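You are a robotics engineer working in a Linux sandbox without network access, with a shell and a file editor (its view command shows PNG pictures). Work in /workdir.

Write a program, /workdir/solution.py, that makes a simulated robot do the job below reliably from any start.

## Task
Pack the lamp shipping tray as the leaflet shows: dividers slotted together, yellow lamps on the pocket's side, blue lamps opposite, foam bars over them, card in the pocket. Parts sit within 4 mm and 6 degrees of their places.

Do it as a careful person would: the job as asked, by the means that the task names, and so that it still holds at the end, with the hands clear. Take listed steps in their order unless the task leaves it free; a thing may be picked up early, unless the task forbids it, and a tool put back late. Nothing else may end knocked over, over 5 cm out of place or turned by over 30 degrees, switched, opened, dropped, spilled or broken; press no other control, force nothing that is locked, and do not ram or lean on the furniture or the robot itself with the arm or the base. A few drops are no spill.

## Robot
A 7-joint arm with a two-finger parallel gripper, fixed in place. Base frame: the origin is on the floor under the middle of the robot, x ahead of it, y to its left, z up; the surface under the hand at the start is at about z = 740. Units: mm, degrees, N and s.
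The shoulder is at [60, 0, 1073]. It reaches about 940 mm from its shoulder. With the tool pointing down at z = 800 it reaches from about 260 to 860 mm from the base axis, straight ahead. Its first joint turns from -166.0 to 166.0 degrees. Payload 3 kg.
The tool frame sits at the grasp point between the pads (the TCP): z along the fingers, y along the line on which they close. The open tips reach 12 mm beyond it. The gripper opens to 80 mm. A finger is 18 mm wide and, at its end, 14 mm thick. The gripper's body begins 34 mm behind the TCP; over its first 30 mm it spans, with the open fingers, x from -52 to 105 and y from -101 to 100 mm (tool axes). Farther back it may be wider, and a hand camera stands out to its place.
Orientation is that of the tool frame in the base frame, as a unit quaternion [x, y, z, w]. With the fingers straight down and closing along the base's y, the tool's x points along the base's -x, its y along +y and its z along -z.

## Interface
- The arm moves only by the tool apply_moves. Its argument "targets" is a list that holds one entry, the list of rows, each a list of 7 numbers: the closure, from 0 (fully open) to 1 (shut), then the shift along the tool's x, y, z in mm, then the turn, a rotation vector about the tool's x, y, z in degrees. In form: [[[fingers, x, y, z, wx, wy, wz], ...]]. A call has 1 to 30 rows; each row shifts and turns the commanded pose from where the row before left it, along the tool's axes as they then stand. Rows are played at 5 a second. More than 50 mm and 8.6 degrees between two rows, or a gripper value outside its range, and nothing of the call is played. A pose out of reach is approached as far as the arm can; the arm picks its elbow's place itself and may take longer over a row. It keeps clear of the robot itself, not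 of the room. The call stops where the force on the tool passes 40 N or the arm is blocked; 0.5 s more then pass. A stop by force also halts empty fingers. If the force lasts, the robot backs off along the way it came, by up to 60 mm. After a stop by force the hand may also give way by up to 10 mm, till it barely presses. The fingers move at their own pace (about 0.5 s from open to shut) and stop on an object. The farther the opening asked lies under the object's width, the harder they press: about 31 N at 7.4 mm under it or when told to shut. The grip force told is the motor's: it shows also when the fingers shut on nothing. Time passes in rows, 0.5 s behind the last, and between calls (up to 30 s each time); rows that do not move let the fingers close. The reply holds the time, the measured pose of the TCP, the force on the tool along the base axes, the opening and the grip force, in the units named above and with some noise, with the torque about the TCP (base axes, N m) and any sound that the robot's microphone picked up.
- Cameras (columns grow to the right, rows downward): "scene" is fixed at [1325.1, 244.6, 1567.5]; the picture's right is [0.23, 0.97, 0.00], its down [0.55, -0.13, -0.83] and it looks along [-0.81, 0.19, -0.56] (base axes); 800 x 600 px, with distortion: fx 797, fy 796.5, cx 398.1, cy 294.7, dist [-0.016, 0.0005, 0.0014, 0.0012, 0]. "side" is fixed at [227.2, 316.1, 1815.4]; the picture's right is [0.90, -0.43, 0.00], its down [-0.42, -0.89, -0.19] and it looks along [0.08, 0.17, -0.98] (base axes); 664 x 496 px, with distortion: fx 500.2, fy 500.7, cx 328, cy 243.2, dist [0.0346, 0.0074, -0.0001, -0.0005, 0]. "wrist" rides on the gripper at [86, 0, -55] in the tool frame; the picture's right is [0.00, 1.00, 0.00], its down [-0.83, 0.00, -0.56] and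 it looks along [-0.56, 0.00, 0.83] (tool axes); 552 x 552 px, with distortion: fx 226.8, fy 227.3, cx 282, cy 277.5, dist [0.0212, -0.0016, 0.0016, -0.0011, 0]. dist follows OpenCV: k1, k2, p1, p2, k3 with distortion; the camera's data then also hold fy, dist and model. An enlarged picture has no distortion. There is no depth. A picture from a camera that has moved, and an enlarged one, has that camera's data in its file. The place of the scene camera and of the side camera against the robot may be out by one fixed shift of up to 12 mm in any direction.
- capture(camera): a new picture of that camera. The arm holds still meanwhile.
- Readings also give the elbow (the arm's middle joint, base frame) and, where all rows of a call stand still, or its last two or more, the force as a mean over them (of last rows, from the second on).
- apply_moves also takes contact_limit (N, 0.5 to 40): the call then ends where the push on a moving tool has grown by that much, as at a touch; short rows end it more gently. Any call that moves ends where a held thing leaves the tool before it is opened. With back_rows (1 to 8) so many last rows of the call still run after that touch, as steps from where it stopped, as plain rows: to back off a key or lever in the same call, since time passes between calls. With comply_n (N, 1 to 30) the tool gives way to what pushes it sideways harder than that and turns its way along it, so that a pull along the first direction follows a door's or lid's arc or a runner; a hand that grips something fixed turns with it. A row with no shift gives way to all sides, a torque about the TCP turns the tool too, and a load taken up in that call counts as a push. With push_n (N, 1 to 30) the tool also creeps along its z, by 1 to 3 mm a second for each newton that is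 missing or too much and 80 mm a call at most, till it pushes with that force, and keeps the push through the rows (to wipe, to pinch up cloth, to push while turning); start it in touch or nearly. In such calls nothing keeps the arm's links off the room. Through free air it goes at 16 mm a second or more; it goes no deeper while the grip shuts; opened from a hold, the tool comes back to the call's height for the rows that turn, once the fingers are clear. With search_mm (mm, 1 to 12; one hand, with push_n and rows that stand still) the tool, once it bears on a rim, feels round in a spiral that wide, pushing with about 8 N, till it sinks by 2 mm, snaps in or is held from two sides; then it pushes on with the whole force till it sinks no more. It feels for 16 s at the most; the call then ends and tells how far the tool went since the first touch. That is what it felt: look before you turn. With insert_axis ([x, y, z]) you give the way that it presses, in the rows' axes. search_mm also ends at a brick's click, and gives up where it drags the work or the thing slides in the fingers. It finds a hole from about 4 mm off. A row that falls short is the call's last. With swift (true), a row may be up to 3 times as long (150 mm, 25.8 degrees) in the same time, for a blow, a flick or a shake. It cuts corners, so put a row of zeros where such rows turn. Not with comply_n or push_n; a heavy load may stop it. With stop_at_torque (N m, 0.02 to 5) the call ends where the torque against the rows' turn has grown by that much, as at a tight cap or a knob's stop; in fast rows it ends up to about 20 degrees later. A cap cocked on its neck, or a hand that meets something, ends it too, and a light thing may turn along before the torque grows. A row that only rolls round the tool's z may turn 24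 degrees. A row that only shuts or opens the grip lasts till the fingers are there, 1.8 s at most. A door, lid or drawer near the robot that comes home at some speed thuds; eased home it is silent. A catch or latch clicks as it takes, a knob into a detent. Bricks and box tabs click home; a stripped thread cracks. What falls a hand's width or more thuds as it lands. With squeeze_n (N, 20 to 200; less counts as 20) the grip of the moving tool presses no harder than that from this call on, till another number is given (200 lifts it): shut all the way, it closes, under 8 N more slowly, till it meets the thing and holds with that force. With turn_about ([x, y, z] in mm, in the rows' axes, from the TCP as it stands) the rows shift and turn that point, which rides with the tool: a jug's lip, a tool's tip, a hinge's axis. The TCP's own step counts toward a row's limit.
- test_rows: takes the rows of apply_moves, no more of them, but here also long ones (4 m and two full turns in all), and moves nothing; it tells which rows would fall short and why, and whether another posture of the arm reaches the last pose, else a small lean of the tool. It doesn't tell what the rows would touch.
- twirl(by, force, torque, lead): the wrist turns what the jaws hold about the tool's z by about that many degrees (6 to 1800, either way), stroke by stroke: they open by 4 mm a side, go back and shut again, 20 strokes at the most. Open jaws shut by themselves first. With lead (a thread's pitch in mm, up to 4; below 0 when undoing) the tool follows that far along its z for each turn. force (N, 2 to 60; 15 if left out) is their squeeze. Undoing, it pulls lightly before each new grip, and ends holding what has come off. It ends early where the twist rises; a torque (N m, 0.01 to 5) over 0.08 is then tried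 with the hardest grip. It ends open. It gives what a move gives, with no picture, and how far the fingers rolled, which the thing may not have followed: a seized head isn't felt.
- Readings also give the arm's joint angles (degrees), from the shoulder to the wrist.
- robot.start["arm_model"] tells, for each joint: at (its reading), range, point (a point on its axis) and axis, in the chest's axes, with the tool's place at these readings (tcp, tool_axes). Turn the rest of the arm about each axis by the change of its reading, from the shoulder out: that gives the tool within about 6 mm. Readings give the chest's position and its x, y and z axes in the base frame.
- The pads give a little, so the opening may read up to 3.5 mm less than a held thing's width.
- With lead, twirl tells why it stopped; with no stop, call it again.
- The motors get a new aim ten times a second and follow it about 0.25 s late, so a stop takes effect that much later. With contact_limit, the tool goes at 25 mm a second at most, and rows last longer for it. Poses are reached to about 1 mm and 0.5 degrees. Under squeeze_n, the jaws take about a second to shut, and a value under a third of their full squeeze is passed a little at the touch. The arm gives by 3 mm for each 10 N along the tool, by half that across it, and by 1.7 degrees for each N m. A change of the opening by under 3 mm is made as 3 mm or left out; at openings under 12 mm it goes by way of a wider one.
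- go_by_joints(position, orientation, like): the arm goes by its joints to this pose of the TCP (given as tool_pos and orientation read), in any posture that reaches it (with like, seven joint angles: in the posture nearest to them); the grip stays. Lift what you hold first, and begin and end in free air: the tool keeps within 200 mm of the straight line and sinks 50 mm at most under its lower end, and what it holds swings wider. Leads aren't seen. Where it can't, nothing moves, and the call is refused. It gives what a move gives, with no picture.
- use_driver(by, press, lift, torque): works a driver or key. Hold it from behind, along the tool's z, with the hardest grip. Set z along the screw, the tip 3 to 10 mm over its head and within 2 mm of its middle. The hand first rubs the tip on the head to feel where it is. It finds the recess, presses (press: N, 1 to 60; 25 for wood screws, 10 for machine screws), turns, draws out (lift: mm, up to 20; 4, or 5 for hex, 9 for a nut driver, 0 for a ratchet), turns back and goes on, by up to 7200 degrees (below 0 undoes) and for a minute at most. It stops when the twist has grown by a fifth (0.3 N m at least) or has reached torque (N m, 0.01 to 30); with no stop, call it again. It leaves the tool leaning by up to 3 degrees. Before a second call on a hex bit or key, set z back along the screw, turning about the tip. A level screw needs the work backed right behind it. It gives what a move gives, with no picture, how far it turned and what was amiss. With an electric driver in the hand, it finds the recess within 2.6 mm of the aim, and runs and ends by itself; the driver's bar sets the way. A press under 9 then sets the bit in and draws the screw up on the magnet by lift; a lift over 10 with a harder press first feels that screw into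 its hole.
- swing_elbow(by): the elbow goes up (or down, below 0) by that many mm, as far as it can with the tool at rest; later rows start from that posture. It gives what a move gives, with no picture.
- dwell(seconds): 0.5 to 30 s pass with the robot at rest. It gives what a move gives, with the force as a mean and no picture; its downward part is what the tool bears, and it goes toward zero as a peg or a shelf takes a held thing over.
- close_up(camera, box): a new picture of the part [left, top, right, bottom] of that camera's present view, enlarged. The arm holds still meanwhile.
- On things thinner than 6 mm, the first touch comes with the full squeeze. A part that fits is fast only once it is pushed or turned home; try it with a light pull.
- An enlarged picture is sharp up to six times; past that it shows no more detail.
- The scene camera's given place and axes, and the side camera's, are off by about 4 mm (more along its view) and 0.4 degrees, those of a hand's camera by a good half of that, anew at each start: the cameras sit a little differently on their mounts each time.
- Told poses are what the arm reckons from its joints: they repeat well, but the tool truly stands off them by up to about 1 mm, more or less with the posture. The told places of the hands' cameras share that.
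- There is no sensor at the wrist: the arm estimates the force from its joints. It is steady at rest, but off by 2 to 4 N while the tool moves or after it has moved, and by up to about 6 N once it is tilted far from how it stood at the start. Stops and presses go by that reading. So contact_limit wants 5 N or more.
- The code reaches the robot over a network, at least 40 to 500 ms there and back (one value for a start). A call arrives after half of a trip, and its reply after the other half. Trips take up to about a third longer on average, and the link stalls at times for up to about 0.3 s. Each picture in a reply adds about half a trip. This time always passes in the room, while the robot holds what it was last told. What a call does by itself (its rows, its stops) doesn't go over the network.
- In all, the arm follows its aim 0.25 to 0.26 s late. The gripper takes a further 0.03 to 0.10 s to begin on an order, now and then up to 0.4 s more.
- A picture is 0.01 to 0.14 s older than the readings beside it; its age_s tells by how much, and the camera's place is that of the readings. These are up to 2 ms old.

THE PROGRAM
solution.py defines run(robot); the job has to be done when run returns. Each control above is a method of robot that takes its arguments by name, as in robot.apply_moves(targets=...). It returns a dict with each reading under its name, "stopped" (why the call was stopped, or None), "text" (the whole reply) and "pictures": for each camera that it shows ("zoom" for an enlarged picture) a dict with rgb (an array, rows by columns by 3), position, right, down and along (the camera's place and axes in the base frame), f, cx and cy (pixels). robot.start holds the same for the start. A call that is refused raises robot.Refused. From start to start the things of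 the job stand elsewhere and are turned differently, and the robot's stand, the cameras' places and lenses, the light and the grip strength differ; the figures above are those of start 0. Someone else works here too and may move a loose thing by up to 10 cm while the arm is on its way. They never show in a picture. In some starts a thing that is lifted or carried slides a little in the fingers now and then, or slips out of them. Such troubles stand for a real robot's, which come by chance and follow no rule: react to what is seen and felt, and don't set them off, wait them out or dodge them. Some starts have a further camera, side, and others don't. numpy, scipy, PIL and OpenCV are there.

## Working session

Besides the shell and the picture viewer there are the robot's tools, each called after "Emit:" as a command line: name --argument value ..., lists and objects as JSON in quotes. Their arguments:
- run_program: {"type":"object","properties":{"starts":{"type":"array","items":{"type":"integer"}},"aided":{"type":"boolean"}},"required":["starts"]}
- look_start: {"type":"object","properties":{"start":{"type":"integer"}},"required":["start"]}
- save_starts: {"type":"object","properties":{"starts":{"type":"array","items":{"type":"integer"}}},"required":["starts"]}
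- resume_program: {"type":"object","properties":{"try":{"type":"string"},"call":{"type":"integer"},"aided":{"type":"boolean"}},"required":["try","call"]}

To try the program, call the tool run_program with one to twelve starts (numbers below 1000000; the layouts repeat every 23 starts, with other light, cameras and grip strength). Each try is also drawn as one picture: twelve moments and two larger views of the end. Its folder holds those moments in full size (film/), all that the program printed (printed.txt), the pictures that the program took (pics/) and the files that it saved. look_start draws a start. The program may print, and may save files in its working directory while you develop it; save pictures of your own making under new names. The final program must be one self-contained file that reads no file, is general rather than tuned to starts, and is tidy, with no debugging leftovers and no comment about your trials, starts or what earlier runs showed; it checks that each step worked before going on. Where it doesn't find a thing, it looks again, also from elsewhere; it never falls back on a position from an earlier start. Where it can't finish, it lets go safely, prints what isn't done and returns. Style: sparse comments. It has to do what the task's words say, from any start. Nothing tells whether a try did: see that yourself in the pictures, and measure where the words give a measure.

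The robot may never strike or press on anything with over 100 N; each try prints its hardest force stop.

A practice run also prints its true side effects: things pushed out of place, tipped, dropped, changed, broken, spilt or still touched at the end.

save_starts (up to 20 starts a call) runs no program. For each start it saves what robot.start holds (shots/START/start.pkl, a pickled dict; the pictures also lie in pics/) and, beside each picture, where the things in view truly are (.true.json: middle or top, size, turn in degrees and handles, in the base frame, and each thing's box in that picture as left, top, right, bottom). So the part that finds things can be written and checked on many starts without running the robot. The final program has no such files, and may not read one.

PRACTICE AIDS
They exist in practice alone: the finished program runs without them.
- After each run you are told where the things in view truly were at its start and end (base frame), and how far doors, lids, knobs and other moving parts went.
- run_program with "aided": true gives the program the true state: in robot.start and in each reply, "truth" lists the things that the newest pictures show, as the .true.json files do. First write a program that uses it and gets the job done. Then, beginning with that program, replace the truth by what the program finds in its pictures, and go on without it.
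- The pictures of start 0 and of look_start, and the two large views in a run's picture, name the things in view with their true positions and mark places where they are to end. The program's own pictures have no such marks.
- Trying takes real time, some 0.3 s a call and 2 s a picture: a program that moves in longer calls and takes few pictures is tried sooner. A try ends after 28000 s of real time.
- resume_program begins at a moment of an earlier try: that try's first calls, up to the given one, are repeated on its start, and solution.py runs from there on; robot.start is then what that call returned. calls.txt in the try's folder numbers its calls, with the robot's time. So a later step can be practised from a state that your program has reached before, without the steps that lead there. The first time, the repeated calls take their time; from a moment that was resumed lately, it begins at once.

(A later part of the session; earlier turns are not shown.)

```bash
cd /workdir && cat src/c_plan.py
```

```text
# ---------------------------------------------------------------- room for the hand

def box_points(low, high, step=6.):
    grid = lattice(*[span(a, b, step) for a, b in zip(low, high)])
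    return grid[(np.isclose(grid, low) | np.isclose(grid, high)).any(axis=1)]


def ring(radius, z, n=16):
    a = np.arange(n) * 2 * np.pi / n
    return np.stack([radius * np.cos(a), radius * np.sin(a), np.full(n, z)], axis=1)


def skin(kind):
    if kind in LAMPS:
        return np.vstack([ring(16, z) for z in span(-57, 46, 8)] + [ring(13, 52), ring(6, 57)])
    half = np.array(SIZE[kind]) / 2
    return box_points(-half, half)


SKINS = {kind: skin(kind) for kind in SIZE}
TRAY_SKIN = np.vstack([box_points((-118.5, y0, 4), (118.5, y1, RIM))
                       for y0, y1 in ((-76.5, -65.8), (65.8, 76.5))]
                      + [box_points((x0, -66, 4), (x1, 66, RIM))
                         for x0, x1 in ((-118.5, -107.8), (107.8, 118.5))]
                      + [box_points((-92, -86, 20), (-18, -77, 63))]
                      + [box_points((x - 18, y - 14, 0), (x + 18, y + 14, 16))
                         for x in (-115, 115) for y in (-76, 76)])
WRIST_BOX = np.array([[[-50.] * 3, [50.] * 3]])
ROBOT_STAND = box_points((-200, -120, 690), (165, 220, 745), 20)


def hand_boxes(width):
    boxes = [((-22, -101, -64), (22, 101, -34)), ((-32, -101, -126), (32, 101, -54)),
             ((-52, -20, -92), (0, 20, -41)), ((0, -18, -110), (114, 18, -44)),
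             ((-50, -50, -262), (50, 50, -126))]
    h = width / 2
    for x, thick, z0, z1 in ((9, 14, -7, 12), (10, 19, -16, -7), (11, 26, -34, -16)):
        boxes += [((-x, h, z0), (x, h + thick, z1)), ((-x, -h - thick, z0), (x, -h, z1))]
    return np.array(boxes, float)


def box_corners(boxes):
    return np.vstack([lattice(*box.T) for box in boxes])


def own_box(kind):
    return np.array([[-.5], [.5]]) * SIZE[kind]


def gap(points, T, boxes, far=16.):
    """The least distance from the points to the boxes at pose T; below 0 inside them."""
    bounds = put(T, lattice(*zip(boxes.min(axis=(0, 1)) - far, boxes.max(axis=(0, 1)) + far)))
    for k in (2, 0, 1):
        points = points[(points[:, k] > bounds[:, k].min()) & (points[:, k] < bounds[:, k].max())]
    q = put(inv(T), points)
    d = np.maximum(boxes[:, 0] - q[:, None], q[:, None] - boxes[:, 1])
    inside = np.minimum(d.max(axis=2), 0)
    return float((np.linalg.norm(np.maximum(d, 0), axis=2) + inside).min(initial=far))


class Thing:
    def __init__(self, kind, T, views=()):
        self.kind, self.T, self.views = kind, T, list(views)

    @property
    def tilt(self):
        return angle(self.T[:3, 2], Z)

    def points(self):
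        return put(self.T, SKINS[self.kind])


class Bench:
    """What is known of the bench. Its frame lies under the tray, with -y towards the robot."""

    def __init__(self, T):
        self.T = self.tray = T
        self.things = []
        self.stand = self.rack = None
        self.sheets, self.fixtures, self.clutter = [], [], np.zeros((0, 3))
        self.failed_grasps = []
        self.front = -500

    @property
    def top(self):
        return self.T[2, 3]

    def places(self, kind):
        yaw = 90 if kind == 'short divider' else 0
        return [self.tray @ shift(*p) @ turn(Z, yaw) for p in PLACES[kind]]

    def sits(self, thing, place, within=3.5, degrees=5.):
        along = angle(thing.T[:3, 0], place[:3, 0]) if thing.kind not in LAMPS else 0
        return (distance(thing.T, place) < within and thing.tilt < degrees
                and min(along, 180 - along) < degrees)

    def vacant(self, kind):
        return [place for place in self.places(kind)
                if not any(t.kind == kind and self.sits(t, place) for t in self.things)]

    def loose(self, kind):
        return [t for t in self.things
                if t.kind == kind and not any(self.sits(t, place) for place in self.places(kind))]

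    def over_tray(self, thing):
        return (abs(put(inv(self.tray), thing.points())[:, :2]) < TRAY_INNER).all(axis=1).any()

    def solids(self, but=None):
        return [*self.fixtures, put(self.tray, TRAY_SKIN), *(t.points() for t in self.things if t is not but)]

    def obstacles(self, but=None):
        edge = put(self.T, lattice(span(-600, 700, 8), [self.front], (0, -15, -30)))
        return np.vstack([*self.solids(but), *self.sheets, self.clutter, edge, ROBOT_STAND])

    def above_top(self, points):
        """How far the points keep from the bench top, over it or in front of it."""
        q = put(inv(self.T), points)
        return float(np.maximum(q[:, 2], self.front - q[:, 1]).min())


class Room:
    """Judges poses of the hand against everything but the thing that it is to take."""

    def __init__(self, bench, thing=None):
        self.bench, self.points = bench, bench.obstacles(thing)

    def gap(self, T, boxes):
        return min(gap(self.points, T, group) for group in (boxes[:5], boxes[5:]))

    def clearance(self, T, width):
        boxes = hand_boxes(width)
        tips = self.bench.above_top(put(T, box_corners(boxes[5:7]))) + 8
        return min(self.gap(T, boxes), tips if tips > 8 else -1,
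                   self.bench.above_top(put(T, box_corners(boxes[:5]))))

    def wrist_room(self, q):
        links = [q['wrist'] - back * q['forearm'] for back in (0, 90)]
        return min(min(gap(self.points, shift(*p), WRIST_BOX) for p in links), self.bench.above_top(links) - 65)

    def price(self, T, width):
        """What speaks against a pose of the hand; infinite if it cannot be taken."""
        q = posture(T)
        if q is None or posture(raised(T, 110)) is None:
            return np.inf
        room = min(self.clearance(T, width), self.wrist_room(q))
        if room < 1.5:
            return np.inf
        failures = sum(distance(T, F) < 10 and np.allclose(T[:3, :3], F[:3, :3], atol=.15)
                       for F in self.bench.failed_grasps)
        return (50 * failures + .4 * max(0, 12 - room) ** 2 + max(0, q['stretch'] - 690, (430 - q['stretch']) / 4)
                + .3 * max(0, abs(q['roll'] + 45) - 115) + .2 * max(0, abs(q['twist']) - 70) + 2 * max(0, 7 - q['bend']))

    def route(self, start, goal, width, load=None):
        """Poses that lead up, across and down again, or None."""
        def lowest(T):
            points = put(T, box_corners(hand_boxes(width)))
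            if load:
                points = np.vstack([points, put(T @ inv(load[1]), corners(SIZE[load[0]]))])
            return points[:, 2].min()

        def free(poses):
            last = None
            for T in poses:
                q, room = posture(T), self.gap(T, hand_boxes(width))
                if load:
                    room = min(room, gap(self.points, T @ inv(load[1]), own_box(load[0])[None]))
                if room < 8 or q is None or self.wrist_room(q) < 0:
                    return False
                if last and max(abs(q[joint] - last[joint]) for joint in ('roll', 'twist')) > 35:
                    return False
                last = q
            return True

        hubs = [put(self.bench.T, (x, y, 0)) for x, y in ((0, -170), (-200, -100), (200, -170))]
        detours = [None, *itertools.product(hubs, (.5, 0, 1))]
        for extra, detour in itertools.product((0, 50, 110, 170), detours):
            height = self.bench.top + CRUISE + extra
            stops = [raised(T, max(0, height - lowest(T))) for T in (start, goal)]
            if detour:
                direct = [stops[0], *blend(*stops)]
                middle = direct[round(detour[1] * (len(direct) - 1))].copy()
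                middle[:2, 3] = detour[0][:2]
                stops.insert(1, middle)
            if free(T for P, Q in zip(stops, stops[1:]) for T in blend(P, Q, 25)):
                stops = [start, *stops, goal]
                return [T for P, Q in zip(stops, stops[1:]) if not np.allclose(P, Q, atol=.01)
                        for T in blend(P, Q, ease=True)]
        return None


# ---------------------------------------------------------------- ways to hold the parts

CRUISE = 145


class Hold:
    """The tool's pose in a part's frame and the openings for it. Short: how much sooner the tips may touch down."""

    def __init__(self, G, width, spare, cost, final=True, shut=0., short=0., slides=False):
        self.G, self.width, self.cost, self.final = G, width, cost, final
        self.shut, self.short, self.slides = shut, short, slides
        self.approach, self.release = width + 2 * spare, width + (4 if shut else 7)


def holds(kind):
    length, thick, height = SIZE[kind]
    found = []
    if kind in LAMPS:
        leans = (0, 12, 22, 32, -15, -30, *np.outer((1, -1), (42, 55, 68, 80, 90, 110, 130, 150)).ravel(), 180)
        for lean, (z, dislike), spare in itertools.product(leans, ((32, 0), (38, 18), (5, 12), (-43, 30)), (12, 6, 3.5)):
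            G = shift(z=z) @ fingers_down(0, lean)
            if gap(SKINS[kind], G, hand_boxes(0)[:5]) > 4:
                final = abs(lean) < 45 and z > 30
                found.append(Hold(G, 32 if z > 0 else 24, spare, .6 * min(abs(lean), 60) + 12 - spare + dislike, final))
    elif kind == 'foam bar':
        for x, lean in itertools.product((0, 54, -54), (0, 12, -12, 24, -24, 36, -36, 45, -45)):
            grip = shift(x, 0, height / 2 - 3 + max(0, abs(lean) - 12) / 8)
            cost = .3 * abs(x) + .6 * abs(lean)
            found.append(Hold(grip @ fingers_down(0, lean), thick, 7, cost, abs(lean) < 30, shut=29))
            found.append(Hold(grip @ fingers_down(90, lean), 20, 6, cost, False, shut=9))
    else:
        offsets = {'long divider': (0, 27, 40, 68, 81), 'short divider': (19, 30, 44, 52),
                   'card': (0, 10, 19)}[kind]
        for x, side, lean in itertools.product(offsets, (1, -1), (0, 12, 24, -12, 36, -24, -36)):
            G = shift(side * x, 0, height / 2 - 3) @ fingers_down(0, lean)
            found.append(Hold(G, thick, 8, (.8 if kind == 'short divider' else .3) * x + .6 * abs(lean)))
    return found


HOLDS = {kind: sorted(holds(kind), key=lambda hold: hold.cost) for kind in SIZE}


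def lies_flat(thing):
    return thing.kind in PLATES and abs(thing.T[2, 1]) > .8


def pinches(thing):
    """Holds across the height of a divider that lies about flat, with the fingertips down on the bench."""
    if thing.kind == 'card' or not lies_flat(thing):
        return []
    slope = np.degrees(np.arcsin(thing.T[2, 2]))
    roll = slope - np.clip(.72 * slope, -6, 6)
    sin, cos = abs(np.sin(np.radians(roll))), np.cos(np.radians(roll))
    end, width, found = SIZE[thing.kind][0] / 2 - 5, 50 * cos + 4 * sin, []
    for x, half, spare in itertools.product(span(-end, end, 4.5), (0, 180), (7, 4)):
        G = shift(x) @ turn(X, roll) @ shift(y=7.5 - 25 * sin) @ turn(X, 90) @ turn(Z, half)
        found.append(Hold(G, width, spare, (x / 22) ** 2 + 7 - spare, False, width - 8, 7 + 40 * sin))
    return found


def presses(thing):
    """Holds in which the fingertips bear from above on a lying part, to slide it. Wide apart, they also turn it."""
    kind, T = thing.kind, thing.T
    if kind in LAMPS and abs(T[2, 2]) < .25:
        ways = [((0, 0, z), heading(T[:3, 2]) + a, 12) for z in (5, 25, -10) for a in (90, 270)]
    elif kind == 'foam bar' and T[2, 2] > .95:
        ways = [(p, heading(T[:3, 0]) + a, 0) for p in lattice(GROOVES, (0, 12, -12), [0]) for a in (90, 270)]
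    elif kind in PLATES and abs(T[2, 1]) > .95:
        ways = []
        for a in range(0, 360, 45):
            across = min(np.divide(SIZE[kind][::2], abs(put(turn(Z, a), Y)[:2]) + 1e-6))
            ways += [((0, 0, 0), heading(T[:3, 0]) + a, width) for width in (min(60, across - 22), 12)]
    else:
        return []
    found = []
    for (p, azimuth, width), lean in itertools.product(ways, (0,) if kind in LAMPS else (0, 14, -14)):
        tips = shift(*put(T, p) + min(SIZE[kind]) / 2 * Z) @ fingers_down(azimuth, lean)
        G = inv(T) @ tips @ shift(9 * np.sign(lean), 0, -12)
        found.append(Hold(G, width, 0, 5 * abs(lean) + (60 - width) / 2, False, slides=True))
    return sorted(found, key=lambda hold: hold.cost)


def twins(kind, T):
    """The poses in which a part looks the same as at T."""
    return [T @ turn(Z, a) for a in range(0, 360, 15 if kind in LAMPS else 180)]


def nearest_twin(kind, T, like):
    if kind in LAMPS:
        return pose(T[:3, 3], swung(like, like[:3, 2], T[:3, 2])[:3, :3])
    return max(twins(kind, T), key=lambda twin: twin[:3, 0] @ like[:3, 0])


def apart(kind, A, B):
    """How far a part's corners move between two poses."""
    points = corners(SIZE[kind])
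    return float(np.linalg.norm(put(nearest_twin(kind, A, B), points) - put(B, points), axis=1).max())


def cheapest(room, poses, hold, width, near):
    """The best of the part's poses for the hand, and its price."""
    tools = [raised(T @ hold.G, hold.short) for T in poses]
    effort = [np.linalg.norm(rotvec((inv(near) @ T)[:3, :3])) / 40 + 25 * abs(T[2, 1]) if T[2, 2] < .15 else np.inf
              for T in tools]
    best = (np.inf, None)
    for k in np.argsort(effort):
        if effort[k] < best[0]:
            price = effort[k] + room.price(tools[k], width)
            if price < best[0]:
                best = (price, poses[k])
    return best


class Plan:
    """A part, how to hold it, and the poses in which it is taken and put down."""

    def __init__(self, cost=np.inf, thing=None, hold=None, source=None, target=None, final=False):
        self.cost, self.thing, self.hold, self.final = cost, thing, hold, final
        self.source, self.target = source, target

    def __bool__(self):
        return self.thing is not None

    @property
    def above(self):
        return raised(self.target, 85 if self.thing.kind in LAMPS else 62)


def plan_pick(room, thing, hold, near):
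    cost, source = cheapest(room, twins(thing.kind, thing.T), hold, hold.approach, near)
    return Plan(hold.cost + cost, thing, hold, source)


def plan_put(room, pick, targets, final):
    thing, hold = pick.thing, pick.hold
    targets = [T for target in targets for T in twins(thing.kind, target)]
    cost, target = cheapest(room, targets, hold, hold.release, pick.source @ hold.G)
    return Plan(pick.cost + cost, thing, hold, pick.source, target, final)


def plan_packing(bench, thing, near, under=np.inf):
    """The best way to bring a part straight into a vacant place."""
    room, best = Room(bench, thing), Plan(under)
    targets = [raised(T, DROP.get(thing.kind, 0)) for T in bench.vacant(thing.kind)]
    for hold in HOLDS[thing.kind]:
        if hold.final and hold.cost < best.cost:
            pick = plan_pick(room, thing, hold, near)
            if pick.cost < best.cost:
                best = min(best, plan_put(room, pick, targets, True), key=lambda plan: plan.cost)
    return best


def thinned(poses):
    kept = []
    for T in poses:
        if all(distance(T, K) > 45 or not np.allclose(T[:3, :3], K[:3, :3]) for K in kept):
            kept.append(T)
            yield T


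def free_spots(bench, thing, lying, avoid=None):
    """Where a part can be put down, nearest first. A lying plate juts over the front edge."""
    _, thick, height = SIZE[thing.kind]
    grid = functools.partial(lattice, np.arange(-520, 521, 20))
    if lying and thing.kind in PLATES:
        spots = [shift(x, bench.front + 16, thick / 2) @ turn(Z, yaw) @ turn(X, 90)
                 for x, yaw in grid(np.outer((1, -1), (12, 25, 45, 70, 90)).ravel()[:-1])]
    elif lying:
        spots = [shift(x, y, thick / 2) @ turn(Z, yaw) @ turn(Y, 90)
                 for x, y, yaw in grid(np.arange(bench.front + 75, 140, 30), range(0, 360, 45))]
    else:
        spots = [shift(x, y, height / 2) @ turn(Z, yaw) for x, y, yaw in grid(
            np.arange(bench.front + 15, 140, 20), (0,) if thing.kind in LAMPS else (0, 90))]
        spots = [T for T in spots if put(T, corners(SIZE[thing.kind]))[:, 1].min() > bench.front + 8]
    others = bench.obstacles(thing)
    others = others[others[:, 2] > bench.top + 1]
    spots = sorted((bench.T @ T for T in spots), key=lambda T: distance(T, thing.T))
    inside = [(bench.tray, TRAY_OUTER), (bench.rack, RACK_HALF)]
    if avoid:
        inside.append((shift(*avoid.T[:3, 3]), max(SIZE[thing.kind]) / 2 + 150))
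    free = (T for T in spots if gap(others, T, own_box(thing.kind)[None]) > 12
            and not any(all(abs(put(inv(F), T[:3, 3])[:2]) < half) for F, half in inside))
    return itertools.islice(thinned(free), 120)


def packing_cost(bench, thing, spot, near):
    """What it would cost to pack a part from another spot."""
    real, thing.T = thing.T, spot
    plan = plan_packing(bench, thing, near, 135)
    thing.T = real
    return plan.cost if plan else np.inf


def plan_regrasp(bench, thing, near, avoid=None):
    """A move to a free spot from which the part can then be packed, well away from a thing to avoid."""
    room, picks = Room(bench, thing), {}
    for hold in HOLDS[thing.kind] + pinches(thing):
        pick = plan_pick(room, thing, hold, near)
        if pick.cost < picks.get(hold.G.tobytes(), Plan()).cost:
            picks[hold.G.tobytes()] = pick
    picks = sorted(picks.values(), key=lambda pick: pick.cost)[:16]

    def plans(lying):
        for spot in free_spots(bench, thing, lying, avoid) if picks else ():
            plan = min((plan_put(room, pick, [spot], False) for pick in picks), key=lambda plan: plan.cost)
            if np.isfinite(plan.cost):
                plan.cost += packing_cost(bench, thing, spot, near) + distance(spot, thing.T) / 30
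                if np.isfinite(plan.cost):
                    yield plan

    for lying in (False, True)[:1 + (thing.kind != 'foam bar')]:
        if found := list(itertools.islice(plans(lying), 8)):
            return min(found, key=lambda plan: plan.cost)
    return Plan()


def plan_clearing(bench, thing, near):
    """A move that takes a neighbouring part out of the hand's way."""
    gaps = {other: gap(other.points(), thing.T, own_box(thing.kind)[None], 120)
            for kind in PLACES for other in bench.loose(kind) if other is not thing}
    plans = (plan_regrasp(bench, other, near, thing) for other in sorted(gaps, key=gaps.get) if gaps[other] < 120)
    return next(filter(None, plans), Plan())


def plan_slide(bench, thing, near):
    """A slide under the fingertips: of a plate to the front edge if it can be, else into the open."""
    kind, start, room = thing.kind, thing.T, Room(bench, thing)
    holds = [hold for hold in presses(thing) if np.isfinite(room.price(raised(start @ hold.G, 1), hold.width))]
    others = room.points[room.points[:, 2] > thing.points()[:, 2].min() + 3]

    def openness(T):
        return gap(others, T, own_box(kind)[None], 70)

    def way_to(target):
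        least, best = min(8, openness(start) - 2.5), Plan()
        for hold in holds:
            way = [raised(T, 1) for T in blend(start @ hold.G, target @ hold.G, 12)]
            cost = hold.cost + len(way) / 2 + angle(start[:3, 0], target[:3, 0]) / 4
            if cost < best.cost and all(openness(T @ inv(hold.G)) > least for T in way):
                cost += max(room.price(T, hold.width) for T in way)
                if cost < best.cost:
                    best = Plan(cost, thing, hold, start, target)
        return best

    def at_edge():
        for spot in free_spots(bench, thing, True) if kind in PLATES else ():
            if packing_cost(bench, thing, spot, near) < 110:
                same_side = max(twins(kind, spot), key=lambda T: T[2, 1] * start[2, 1])
                yield raised(same_side, start[2, 3] - spot[2, 3])

    def in_the_open():
        headings = np.add.outer((0, 180), (0, 4, -4, 8, -8)).ravel() if kind in LAMPS else range(0, 360, 15)
        spots = [moved(start, d * put(turn(Z, heading(start[:3, 2]) + a), X))
                 for d in range(40, 260, 30) for a in headings]
        better = min(60, openness(start) + 10)
        spots = [T for T in spots if put(inv(bench.T), T[:3, 3])[1] > bench.front + 60 and openness(T) > better]
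        return sorted(spots, key=lambda T: distance(T, start) / 20 - openness(T))

    for targets, count in ((at_edge, 8), (in_the_open, 1)) if holds else ():
        if found := list(itertools.islice(filter(None, map(way_to, targets())), count)):
            return min(found, key=lambda plan: plan.cost)
    return Plan()
```

```bash
cd /workdir && cat src/g_job.py
```

```text
# ---------------------------------------------------------------- the job

LOOKOUTS = ((-110, 60), (-330, 60), (-330, -170), (-110, -170), (110, -170), (330, -170), (230, 10))
FURTHER_LOOKOUTS = ((460, 60), (460, -170), (250, -90), (80, 120), (0, -70), (-160, -20), (-290, -100),
                    (-260, 130), (-520, 60), (-520, -170))
BENCH_TOP = 740.
TRIES_PER_PART = 12
TRAY_VIEWS = ((0, 25), (330, -20), (270, 0), (225, -20), (180, 25))
NUDGES = ((0, 0), (-2.5, 0), (2.5, 0), (-5, 0), (0, 2), (0, -2), (5, 0))


def surroundings(kind, T, margin):
    return put(T, corners(np.add(SIZE[kind], 2 * margin)))


def way_out(grasp):
    """The direction in which the open hand leaves a part: as steeply up as the fingers allow."""
    closing = grasp[:3, 1]
    return unit(Z - closing[2] * closing) if abs(closing[2]) < .8 else -grasp[:3, 2]


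class Job:
    def __init__(self, robot):
        self.robot, self.arm = robot, Arm(robot)
        self.camera = HandCamera(self.arm)
        self.bench = None
        self.lookouts, self.aside, self.first_views = {}, 0, []
        self.held = None

    # ------------------------------------------------------------ getting about

    def travel(self, goal, load=None):
        poses = Room(self.bench).route(self.arm.T, goal, max(self.arm.width, 80 * (1 - self.arm.closure)), load)
        if poses is None:
            raise Trouble('no free way')
        stopped = self.arm.follow(poses)
        if stopped:
            raise Trouble(stopped)
        self.arm.lift_elbow()

    def lookout(self, x, y, height):
        B, room = self.bench.T, Room(self.bench)
        eye = put(B, (x + self.aside, y, height))
        for back in range(0, 400, 20):
            T = self.camera.tool_pose(eye - back * unit((eye - SHOULDER) * [1, 1, 0]), heading(B[:3, 0]) + 270, 10)
            if posture(T) and room.clearance(T, 0) > 15:
                break
        return T

    def overview(self, spots=LOOKOUTS, height=380):
        """Pictures of the whole bench from above."""
        self.arm.closure = 1.
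        if spots not in self.lookouts:
            self.lookouts[spots] = [self.lookout(x, y, height) for x, y in spots]
        views = []
        for T in self.lookouts[spots]:
            self.travel(T)
            self.arm.settle(T)
            tag('wide' if spots is LOOKOUTS else 'further')  #D
            views.append(self.camera.take())
        return views

    # ------------------------------------------------------------ looking

    def sight_tray(self):
        """The tray as a fixed camera sees it; the arm moves aside if it hides the tray."""
        pictures = self.robot.start['pictures']
        for swing in (-40, 80, -40, None):
            for name in ('scene', 'side'):
                found = name in pictures and find_tray(View(pictures[name], Camera()), BENCH_TOP)
                if found and found.edges > .5 and found.colour > .4:
                    return found.T
            if swing is not None:
                self.arm.move(shift(*SHOULDER) @ turn(Z, swing) @ shift(*-SHOULDER) @ self.arm.T)
                pictures = {name: self.robot.capture(camera=name)['pictures'][name] for name in pictures}
        raise Trouble('no tray in sight')

    def leaflets(self, views):
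        """The sheets that lean behind the tray and behind the neighbouring places."""
        turns, sheets = np.array([turn(Z, a) for a in range(-24, 25, 4)]), []
        for x in (0, -700, 700):
            points = lattice(span(x - 250, x + 250, 12), span(110, 280, 12), [0])
            found = find_fixture('leaflet', views, self.bench.T, points, turns, 12)
            dbg('leaflet', rel(self.bench.T, found.T).round(), 'e%.2f c%.2f' % (found.edges, found.colour))  #D
            if found.edges > .3 and found.colour > .35:
                sheets.append(put(found.T @ LEAFLET_LEAN, box_points((-212, 0, -2), (212, 299, 2), 8)))
            elif x == 0:
                raise Trouble('no leaflet in sight')
        return sheets

    def holder(self, kind, views):
        points = area_points(8)
        found = find_fixture(kind, views, self.bench.T, points[(abs(points[:, :2]) > (150, 110)).any(axis=1)], yaws(90), 8)
        dbg(kind, rel(self.bench.T, found.T).round(), 'e%.2f c%.2f' % (found.edges, found.colour))  #D
        if found.edges < .25:
            raise Trouble(f'no {kind} in sight')
        return found.T

    def measure_tray(self, wide):
        """Looks at the tray from all sides, which also tells how the hand camera sits."""
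        B, views = self.bench.T, []
        for azimuth, lean in TRAY_VIEWS:
            azimuth += heading(B[:3, 0])
            sight = (fingers_down(azimuth, lean) @ turn(Y, -20))[:3, 2]
            T = self.camera.tool_pose(put(B, (0, 0, RIM)) - 230 * sight, azimuth, lean)
            if np.isfinite(Room(self.bench).price(T, 0)):
                self.travel(T)
                tag('cal')  #D
                views.append(self.camera.take(put(B, corners((250, 175, 0)) + (0, 0, RIM))))
        T, misfit = calibrate(wide + views, B)
        dbg('calibrated', len(views), rel(true_T(), T), self.camera.mount, misfit)  #D
        if len(views) < 3 or misfit > 1.2:
            raise Trouble('the tray could not be measured')
        return T, max((T, T @ turn(Z, 180)), key=lambda F: judge('pocket', views, F, .7).score)

    def explore(self):
        if self.bench:
            self.lookouts, self.aside = {}, RANDOM.uniform(-60, 60)
        self.bench = bench = Bench(self.sight_tray())
        views = self.overview()
        self.camera.learn_grey(views, put(bench.T, lattice(span(-400, 400, 10), span(-250, 130, 10), [0])))
        bench.T = bench.tray = fit('tray', views, bench.T, on_bench(10, 1.5), slacks=(8, 4, 1.5)).T
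        bench.sheets = self.leaflets(views)
        bench.T, bench.tray = self.measure_tray(views)
        bench.front = find_front(views, bench.T)
        bench.stand, bench.rack = self.holder('stand', views), self.holder('rack', views)
        bench.fixtures = [put(bench.stand, box_points((-84.5, -70, 0), (84.5, 70, 6))),
                          put(bench.stand, box_points((-82, -26, 0), (82, 26, 30))),
                          put(bench.rack, box_points((-58, -118, 0), (58, 118, 34)))]
        self.take_stock(views)
        self.first_views = views

    def missing(self, kind):
        return len(PLACES[kind]) - sum(thing.kind == kind for thing in self.bench.things)

    def unexplained(self, kind, views):
        bench = self.bench
        known = [(SHAPES[t.kind].colour, t.points()) for t in bench.things if t.kind == kind]
        known += [('wood', put(bench.tray, corners((240, 156, RIM)) + RIM / 2 * Z)),
                  ('wood', put(bench.stand, corners((170, 141, 6)) + 3 * Z))]
        return [view.without(known) for view in views]

    def enlist(self, kind, fits, least):
        for f, near in sorted(fits, key=lambda pair: -pair[0].score):
            if f.edges > least and self.missing(kind) and not claimed(kind, f.T, self.bench):
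                self.bench.things.append(Thing(kind, f.T, near[:3]))

    def find(self, kind, views, earlier=()):
        """Finds the parts of a kind: first those that rest level, then any that have tumbled."""
        bench, rest = self.bench, self.unexplained(kind, views)
        poses = resting_guesses(kind, rest, bench)
        fits = candidates(kind, views, bench, best_guesses(kind, rest, poses, self.missing(kind) + 4, 25))
        self.enlist(kind, fits, .45)
        if kind == 'short divider' and earlier and self.missing(kind):
            views = list(map(View.since, views, earlier))
        for _ in range(self.missing(kind)):
            rest = self.unexplained(kind, views)
            if kind in LAMPS:
                poses = tumbled_lamps(kind, rest, bench.T)
            else:
                rest = list(map(View.since, rest, earlier)) or rest
                poses = tumbled_boards(kind, straight_edges(rest, bench.T))
                poses = np.concatenate([poses, resting_guesses(kind, rest, bench)])
            poses = poses[(poses @ np.c_[.9 * corners(SIZE[kind]), np.ones(8)].T)[:, 2].min(axis=1) > bench.top - 10]
            fits += candidates(kind, views, bench, best_guesses(kind, rest, poses, 10))
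            self.enlist(kind, fits, .45)
            if not self.missing(kind):
                break
        self.enlist(kind, fits, .38)

    def take_stock(self, views):
        """Finds every part that is not in its place yet."""
        bench = self.bench
        loose = [thing for kind in PLACES for thing in bench.loose(kind)]
        bench.things = [thing for thing in bench.things if thing not in loose]
        for kind in filter(self.missing, PLACES):
            self.find(kind, views, self.first_views)
        bench.clutter = map_clutter(views, bench)
        if any(map(self.missing, PLACES)):
            report(self)  #D
            further = self.overview(FURTHER_LOOKOUTS, 320)
            for kind in filter(self.missing, PLACES):
                self.find(kind, further)
            bench.clutter = map_clutter(views, bench)
        report(self)  #D

    def nearby(self, kind, view, T, but=None):
        """Fits of such a part where the view shows one resting near T."""
        poses = resting_guesses(kind, [view], self.bench)
        poses = poses[np.linalg.norm(poses[:, :3, 3] - T[:3, 3], axis=1) < 120]
        return [f for f, _ in candidates(kind, [view], self.bench, best_guesses(kind, [view], poses, 3, 25))
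                if f.edges > .4 and not claimed(kind, f.T, self.bench, but)]

    def look_again(self, thing, view):
        """Corrects a part's pose from a new view; tells whether it is still about where it was."""
        kind, bench = thing.kind, self.bench
        stays = refine(kind, [view] + thing.views[:2], thing.T, bench)
        here = judge(kind, [view], stays.T)
        dbg('   look', 'e%.2f c%.2f' % (here.edges, here.colour), 'shift', rel(thing.T, stays.T)[:3], err(kind, stays.T))  #D
        if kind == 'foam bar' or here.edges < .4:
            for f in self.nearby(kind, view, thing.T, thing):
                if f.score > here.score + .04 and apart(kind, f.T, stays.T) > 5:
                    dbg('   MOVED by', rel(thing.T, f.T), err(kind, f.T))  #D
                    thing.T, thing.views = f.T, [view]
                    return False
        if here.edges < .3:
            raise Trouble(f'the {kind} is not where it was')
        close = apart(kind, stays.T, thing.T) < 8
        thing.T = stays.T
        thing.views.insert(0, view)
        return close

    # ------------------------------------------------------------ handling

    def choose(self, kind):
        bench, near, best = self.bench, self.arm.T, Plan()
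        things = list(filter(bench.over_tray, bench.loose(kind))) or bench.loose(kind)
        if not things:
            raise Trouble(f'no {kind} in sight')
        for thing in things:
            best = plan_packing(bench, thing, near, under=best.cost) or best
        if best.cost > 110:
            for thing in things:
                plan = plan_regrasp(bench, thing, near)
                if plan.cost + 40 < best.cost:
                    best = plan
        for planner, thing in itertools.product((plan_clearing, plan_slide), things):
            best = best or planner(bench, thing, near)
        if not best:
            raise Trouble(f'no {kind} within reach')
        return best

    def approach(self, plan):
        """Brings the open hand close to the part; tells whether the part is still there."""
        arm, thing, hold = self.arm, plan.thing, plan.hold
        grasp = plan.source @ hold.G
        out = way_out(grasp)
        near = next(d for d in range(8, 200, 3) if gap(thing.points(), moved(grasp, d * out), hand_boxes(0)[5:7]) > 8)
        arm.closure = 1 - hold.approach / 80
        self.travel(moved(grasp, (near + 50) * out))
        for step in range(2):
            tag(('pre ', 'low ')[step] + thing.kind)  #D
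            if not self.look_again(thing, self.camera.take(surroundings(thing.kind, thing.T, 12) if step else None)):
                if step:
                    arm.move(moved(arm.T, 50 * out))
                return False
            plan.source = nearest_twin(thing.kind, thing.T, plan.source)
            arm.settle(moved(plan.source @ hold.G, near * out))
        return True

    def holding(self, hold):
        least = hold.shut - 3 if hold.shut else max(.7, hold.width - 4)
        return least < self.arm.width < hold.width + 2.5 and self.arm.squeeze > 5

    def pick(self, plan):
        """Takes the part off the bench; gives the tool's pose in the part's frame."""
        arm, thing, hold = self.arm, plan.thing, plan.hold
        grasp = plan.source @ hold.G
        out = way_out(grasp)
        if not Room(self.bench, thing).route(grasp, plan.above @ hold.G, hold.width, (thing.kind, hold.G)):
            arm.move(moved(arm.T, 40 * out))
            raise Trouble(f'no free way for the {thing.kind}')
        touched = arm.feel(grasp, 8, 1.2 if hold.short else 3)
        if distance(arm.T, grasp) > max(3, hold.short):
            arm.move(moved(arm.T, 60 * out))
            raise Trouble(f'something is in the way at the {thing.kind}')
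        if touched and not hold.short:
            arm.move(moved(arm.T, out))
        off = put(inv(grasp), arm.T[:3, 3])
        arm.grip(hold.shut)
        dbg('   gripped', arm.width, arm.squeeze, 'off', off, 'touched' * touched, np.round(arm.joints))  #D
        if not self.holding(hold):
            arm.grip(hold.approach)
            arm.move(moved(arm.T, 60 * out))
            raise Trouble(f'the fingers missed the {thing.kind}')
        self.bench.things.remove(thing)
        self.held = plan
        plan.G = hold.G @ shift(off[0], 0, off[2])
        arm.feel(raised(arm.T, 10), 15)
        return plan.G

    def check_hold(self, plan, G):
        """Measures how the part sits in the fingers now."""
        kind, tool = plan.thing.kind, self.arm.T
        if not self.holding(plan.hold):
            raise Trouble(f'the {kind} slipped out')
        if kind not in LAMPS:
            dbg('   in hand', err(kind, tool @ inv(G)))  #D
            return G
        T = tool @ inv(G)
        tag('hand ' + kind)  #D
        view = self.camera.take(surroundings(kind, T, 10))
        before, now = judge(kind, [view], T), fit(kind, [view], T, (2, 0, 4, 0, 4, 0), tool)
        dbg('   in hand e%.2f -> %.2f' % (before.edges, now.edges), rel(T, now.T), 'was', err(kind, T), 'now', err(kind, now.T))  #D
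        if now.edges > max(.4, before.edges + .04) and angle(now.T[:3, 2], T[:3, 2]) > 4:
            return inv(now.T) @ tool
        return G

    def lower(self, plan, G):
        """Feels the held part down into its place or onto the bench."""
        arm, kind = self.arm, plan.thing.kind
        seat = raised(plan.target, -DROP.get(kind, 0)) if plan.final else plan.target
        room = Room(self.bench)
        end = next((d for d in range(-3, 19, 2)
                    if room.clearance(raised(seat, d + plan.hold.short) @ G, plan.hold.release) > 1.5), 18)
        if not plan.final:
            arm.settle(raised(seat, 45) @ G)
            arm.feel(raised(seat, max(end, -1.5)) @ G, 7, 1.6)
            return seat
        for x, y in NUDGES:
            aim = seat @ shift(np.copysign(1, G[0, 3]) * x, y)
            if kind == 'card':
                aside = -3.4 * self.bench.tray[:3, 1]
                arm.settle(moved(raised(aim, ENTRY[kind]), aside) @ G)
                arm.feel(moved(raised(aim, 45), aside) @ G)
                arm.feel(raised(aim, 43) @ G)
            else:
                arm.settle(raised(aim, ENTRY[kind]) @ G)
            touched = arm.feel(raised(aim, end) @ G, 8, 3)
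            height = (arm.T @ inv(G))[2, 3] - seat[2, 3]
            dbg('   down', (x, y), 'aim', end, 'touched' * touched, 'height %.1f' % height, arm.force, arm.width)  #D
            if not self.holding(plan.hold):
                raise Trouble(f'the {kind} slipped out')
            if height < max(ENTERED[kind], end + 2):
                return seat
            arm.move(raised(aim, ENTRY[kind]) @ G)
        raise Trouble(f'the {kind} does not go in')

    def let_go(self, plan):
        arm = self.arm
        arm.grip(plan.hold.release)
        self.held = None
        out = way_out(arm.T)
        arm.feel(moved(arm.T, 22 * out), 10)
        arm.move(moved(arm.T, 55 * out))

    def press_home(self, grasp):
        """Presses on a divider that was let go too high, as when it had sagged in the fingers."""
        arm = self.arm
        arm.grip(0)
        arm.feel(raised(grasp, 12), 12, 2)
        height = arm.T[2, 3] - grasp[2, 3]
        dbg('   pressed, left', height - 15, arm.force)  #D
        arm.move(raised(grasp, 77))
        if height > 21:
            raise Trouble('the divider is not down')

    def confirm(self, plan, T):
        """Looks whether the part lies as it should."""
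        kind, bench = plan.thing.kind, self.bench
        tag('post ' + kind)  #D
        view = self.camera.take(surroundings(kind, T, 60 if plan.hold.slides else 25))
        fits = [refine(kind, [view], T @ shift(x), bench) for x in ((0, -54, 54) if kind == 'foam bar' else (0,))]
        found = max(fits + (self.nearby(kind, view, T) if plan.hold.slides else []), key=lambda f: f.score)
        if plan.final and distance(found.T, T) < 40:
            seated = fit(kind, [view], T, on_bench(1, .7), slacks=(1, .3), doubt=.01)
            dbg('   seated e%.2f c%.2f' % (seated.edges, seated.colour), rel(T, seated.T))  #D
            if kind in PLATES or seated.edges > found.edges - .08:
                found = seated
        dbg('   rests e%.2f c%.2f' % (found.edges, found.colour), rel(T, found.T), err(kind, found.T), 'true', err(kind, T))  #D
        if found.edges < .25:
            raise Trouble(f'the {kind} is not where it was put')
        bench.things.append(Thing(kind, found.T, [] if plan.final else [view]))

    def slide(self, plan):
        """Presses the fingertips on the part and draws it over the bench."""
        arm, G = self.arm, plan.hold.G
        start = plan.source @ G
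        arm.feel(raised(start, -3), 6, 2)
        rise = arm.T[2, 3] - start[2, 3]
        stuck = rise > 6 or arm.follow(blend(arm.T, raised(plan.target @ G, rise), 10, 5), push_n=8)
        dbg('   slid', stuck, 'rise %.1f' % rise, arm.force, rel(self.bench.T, arm.T))  #D
        arm.move(raised(arm.T, 70))
        if stuck:
            raise Trouble(f'the {plan.thing.kind} does not slide')
        self.bench.things.remove(plan.thing)

    def advance(self, kind):
        """Moves one part of this kind into the tray, or to where it can be taken better."""
        plan = self.choose(kind)
        kind = plan.thing.kind
        dbg(kind, 'packs' if plan.final else 'STAGE' + ' SLIDE' * plan.hold.slides, 'cost %.0f' % plan.cost, 'G', plan.hold.G[:3, 3], rotvec((plan.hold.G @ FINGERS_DOWN)[:3, :3]).round(), 'from', rel(self.bench.T, plan.source).round(), 'to', rel(self.bench.T, plan.target).round(), calls())  #D
        try:
            if not self.approach(plan):
                return
            if plan.hold.slides:
                self.slide(plan)
                return self.confirm(plan, plan.target)
            G = self.pick(plan)
        except Trouble:
            self.bench.failed_grasps.append(plan.source @ plan.hold.G)
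            raise
        self.travel(plan.above @ G, (kind, G))
        seat = self.lower(plan, self.check_hold(plan, G))
        high = distance(self.arm.T, seat @ G) > 5
        self.let_go(plan)
        if high and plan.final and kind in DIVIDERS:
            self.press_home(seat @ G)
        self.confirm(plan, seat)

    def free_hand(self):
        """Puts back whatever is still held, or else sets it down where it is."""
        plan = self.held
        if plan and self.holding(plan.hold):
            plan.target, plan.final = plan.source, False
            try:
                self.travel(plan.above @ plan.G, (plan.thing.kind, plan.G))
                self.lower(plan, plan.G)
            except Trouble:
                self.arm.feel(raised(self.arm.T, self.bench.top + 15 - self.arm.T[2, 3]))
            self.let_go(plan)
        self.held = None
        self.arm.feel(raised(self.arm.T, 25), 12)

    def undone(self):
        """The kind of each part that is still to be packed, in the leaflet's order."""
        return [kind for kind in PLACES for _ in (self.bench.vacant(kind) if self.bench else PLACES[kind])]

    def run(self):
        tries, upset = collections.Counter(), False
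        while (undone := self.undone()) and tries[len(undone)] < TRIES_PER_PART:
            tries[len(undone)] += 1
            try:
                if not self.first_views:
                    self.explore()
                elif upset:
                    self.take_stock(self.overview())
                upset = False
                if undone := self.undone():
                    self.advance(undone[0])
            except (Trouble, self.robot.Refused) as trouble:
                print('Looking again:', trouble)
                dbg(calls())  #D
                upset = True
                self.free_hand()
        self.arm.move(raised(self.arm.T, 100))


def run(robot):
    robot = spy(robot)  #D
    job = Job(robot)
    job.run()
    undone = collections.Counter(job.undone())
    print('Not packed: ' + ', '.join(f'{n} x {kind}' for kind, n in undone.items()) if undone else 'The tray is packed.')
    finish(job)  #D
```

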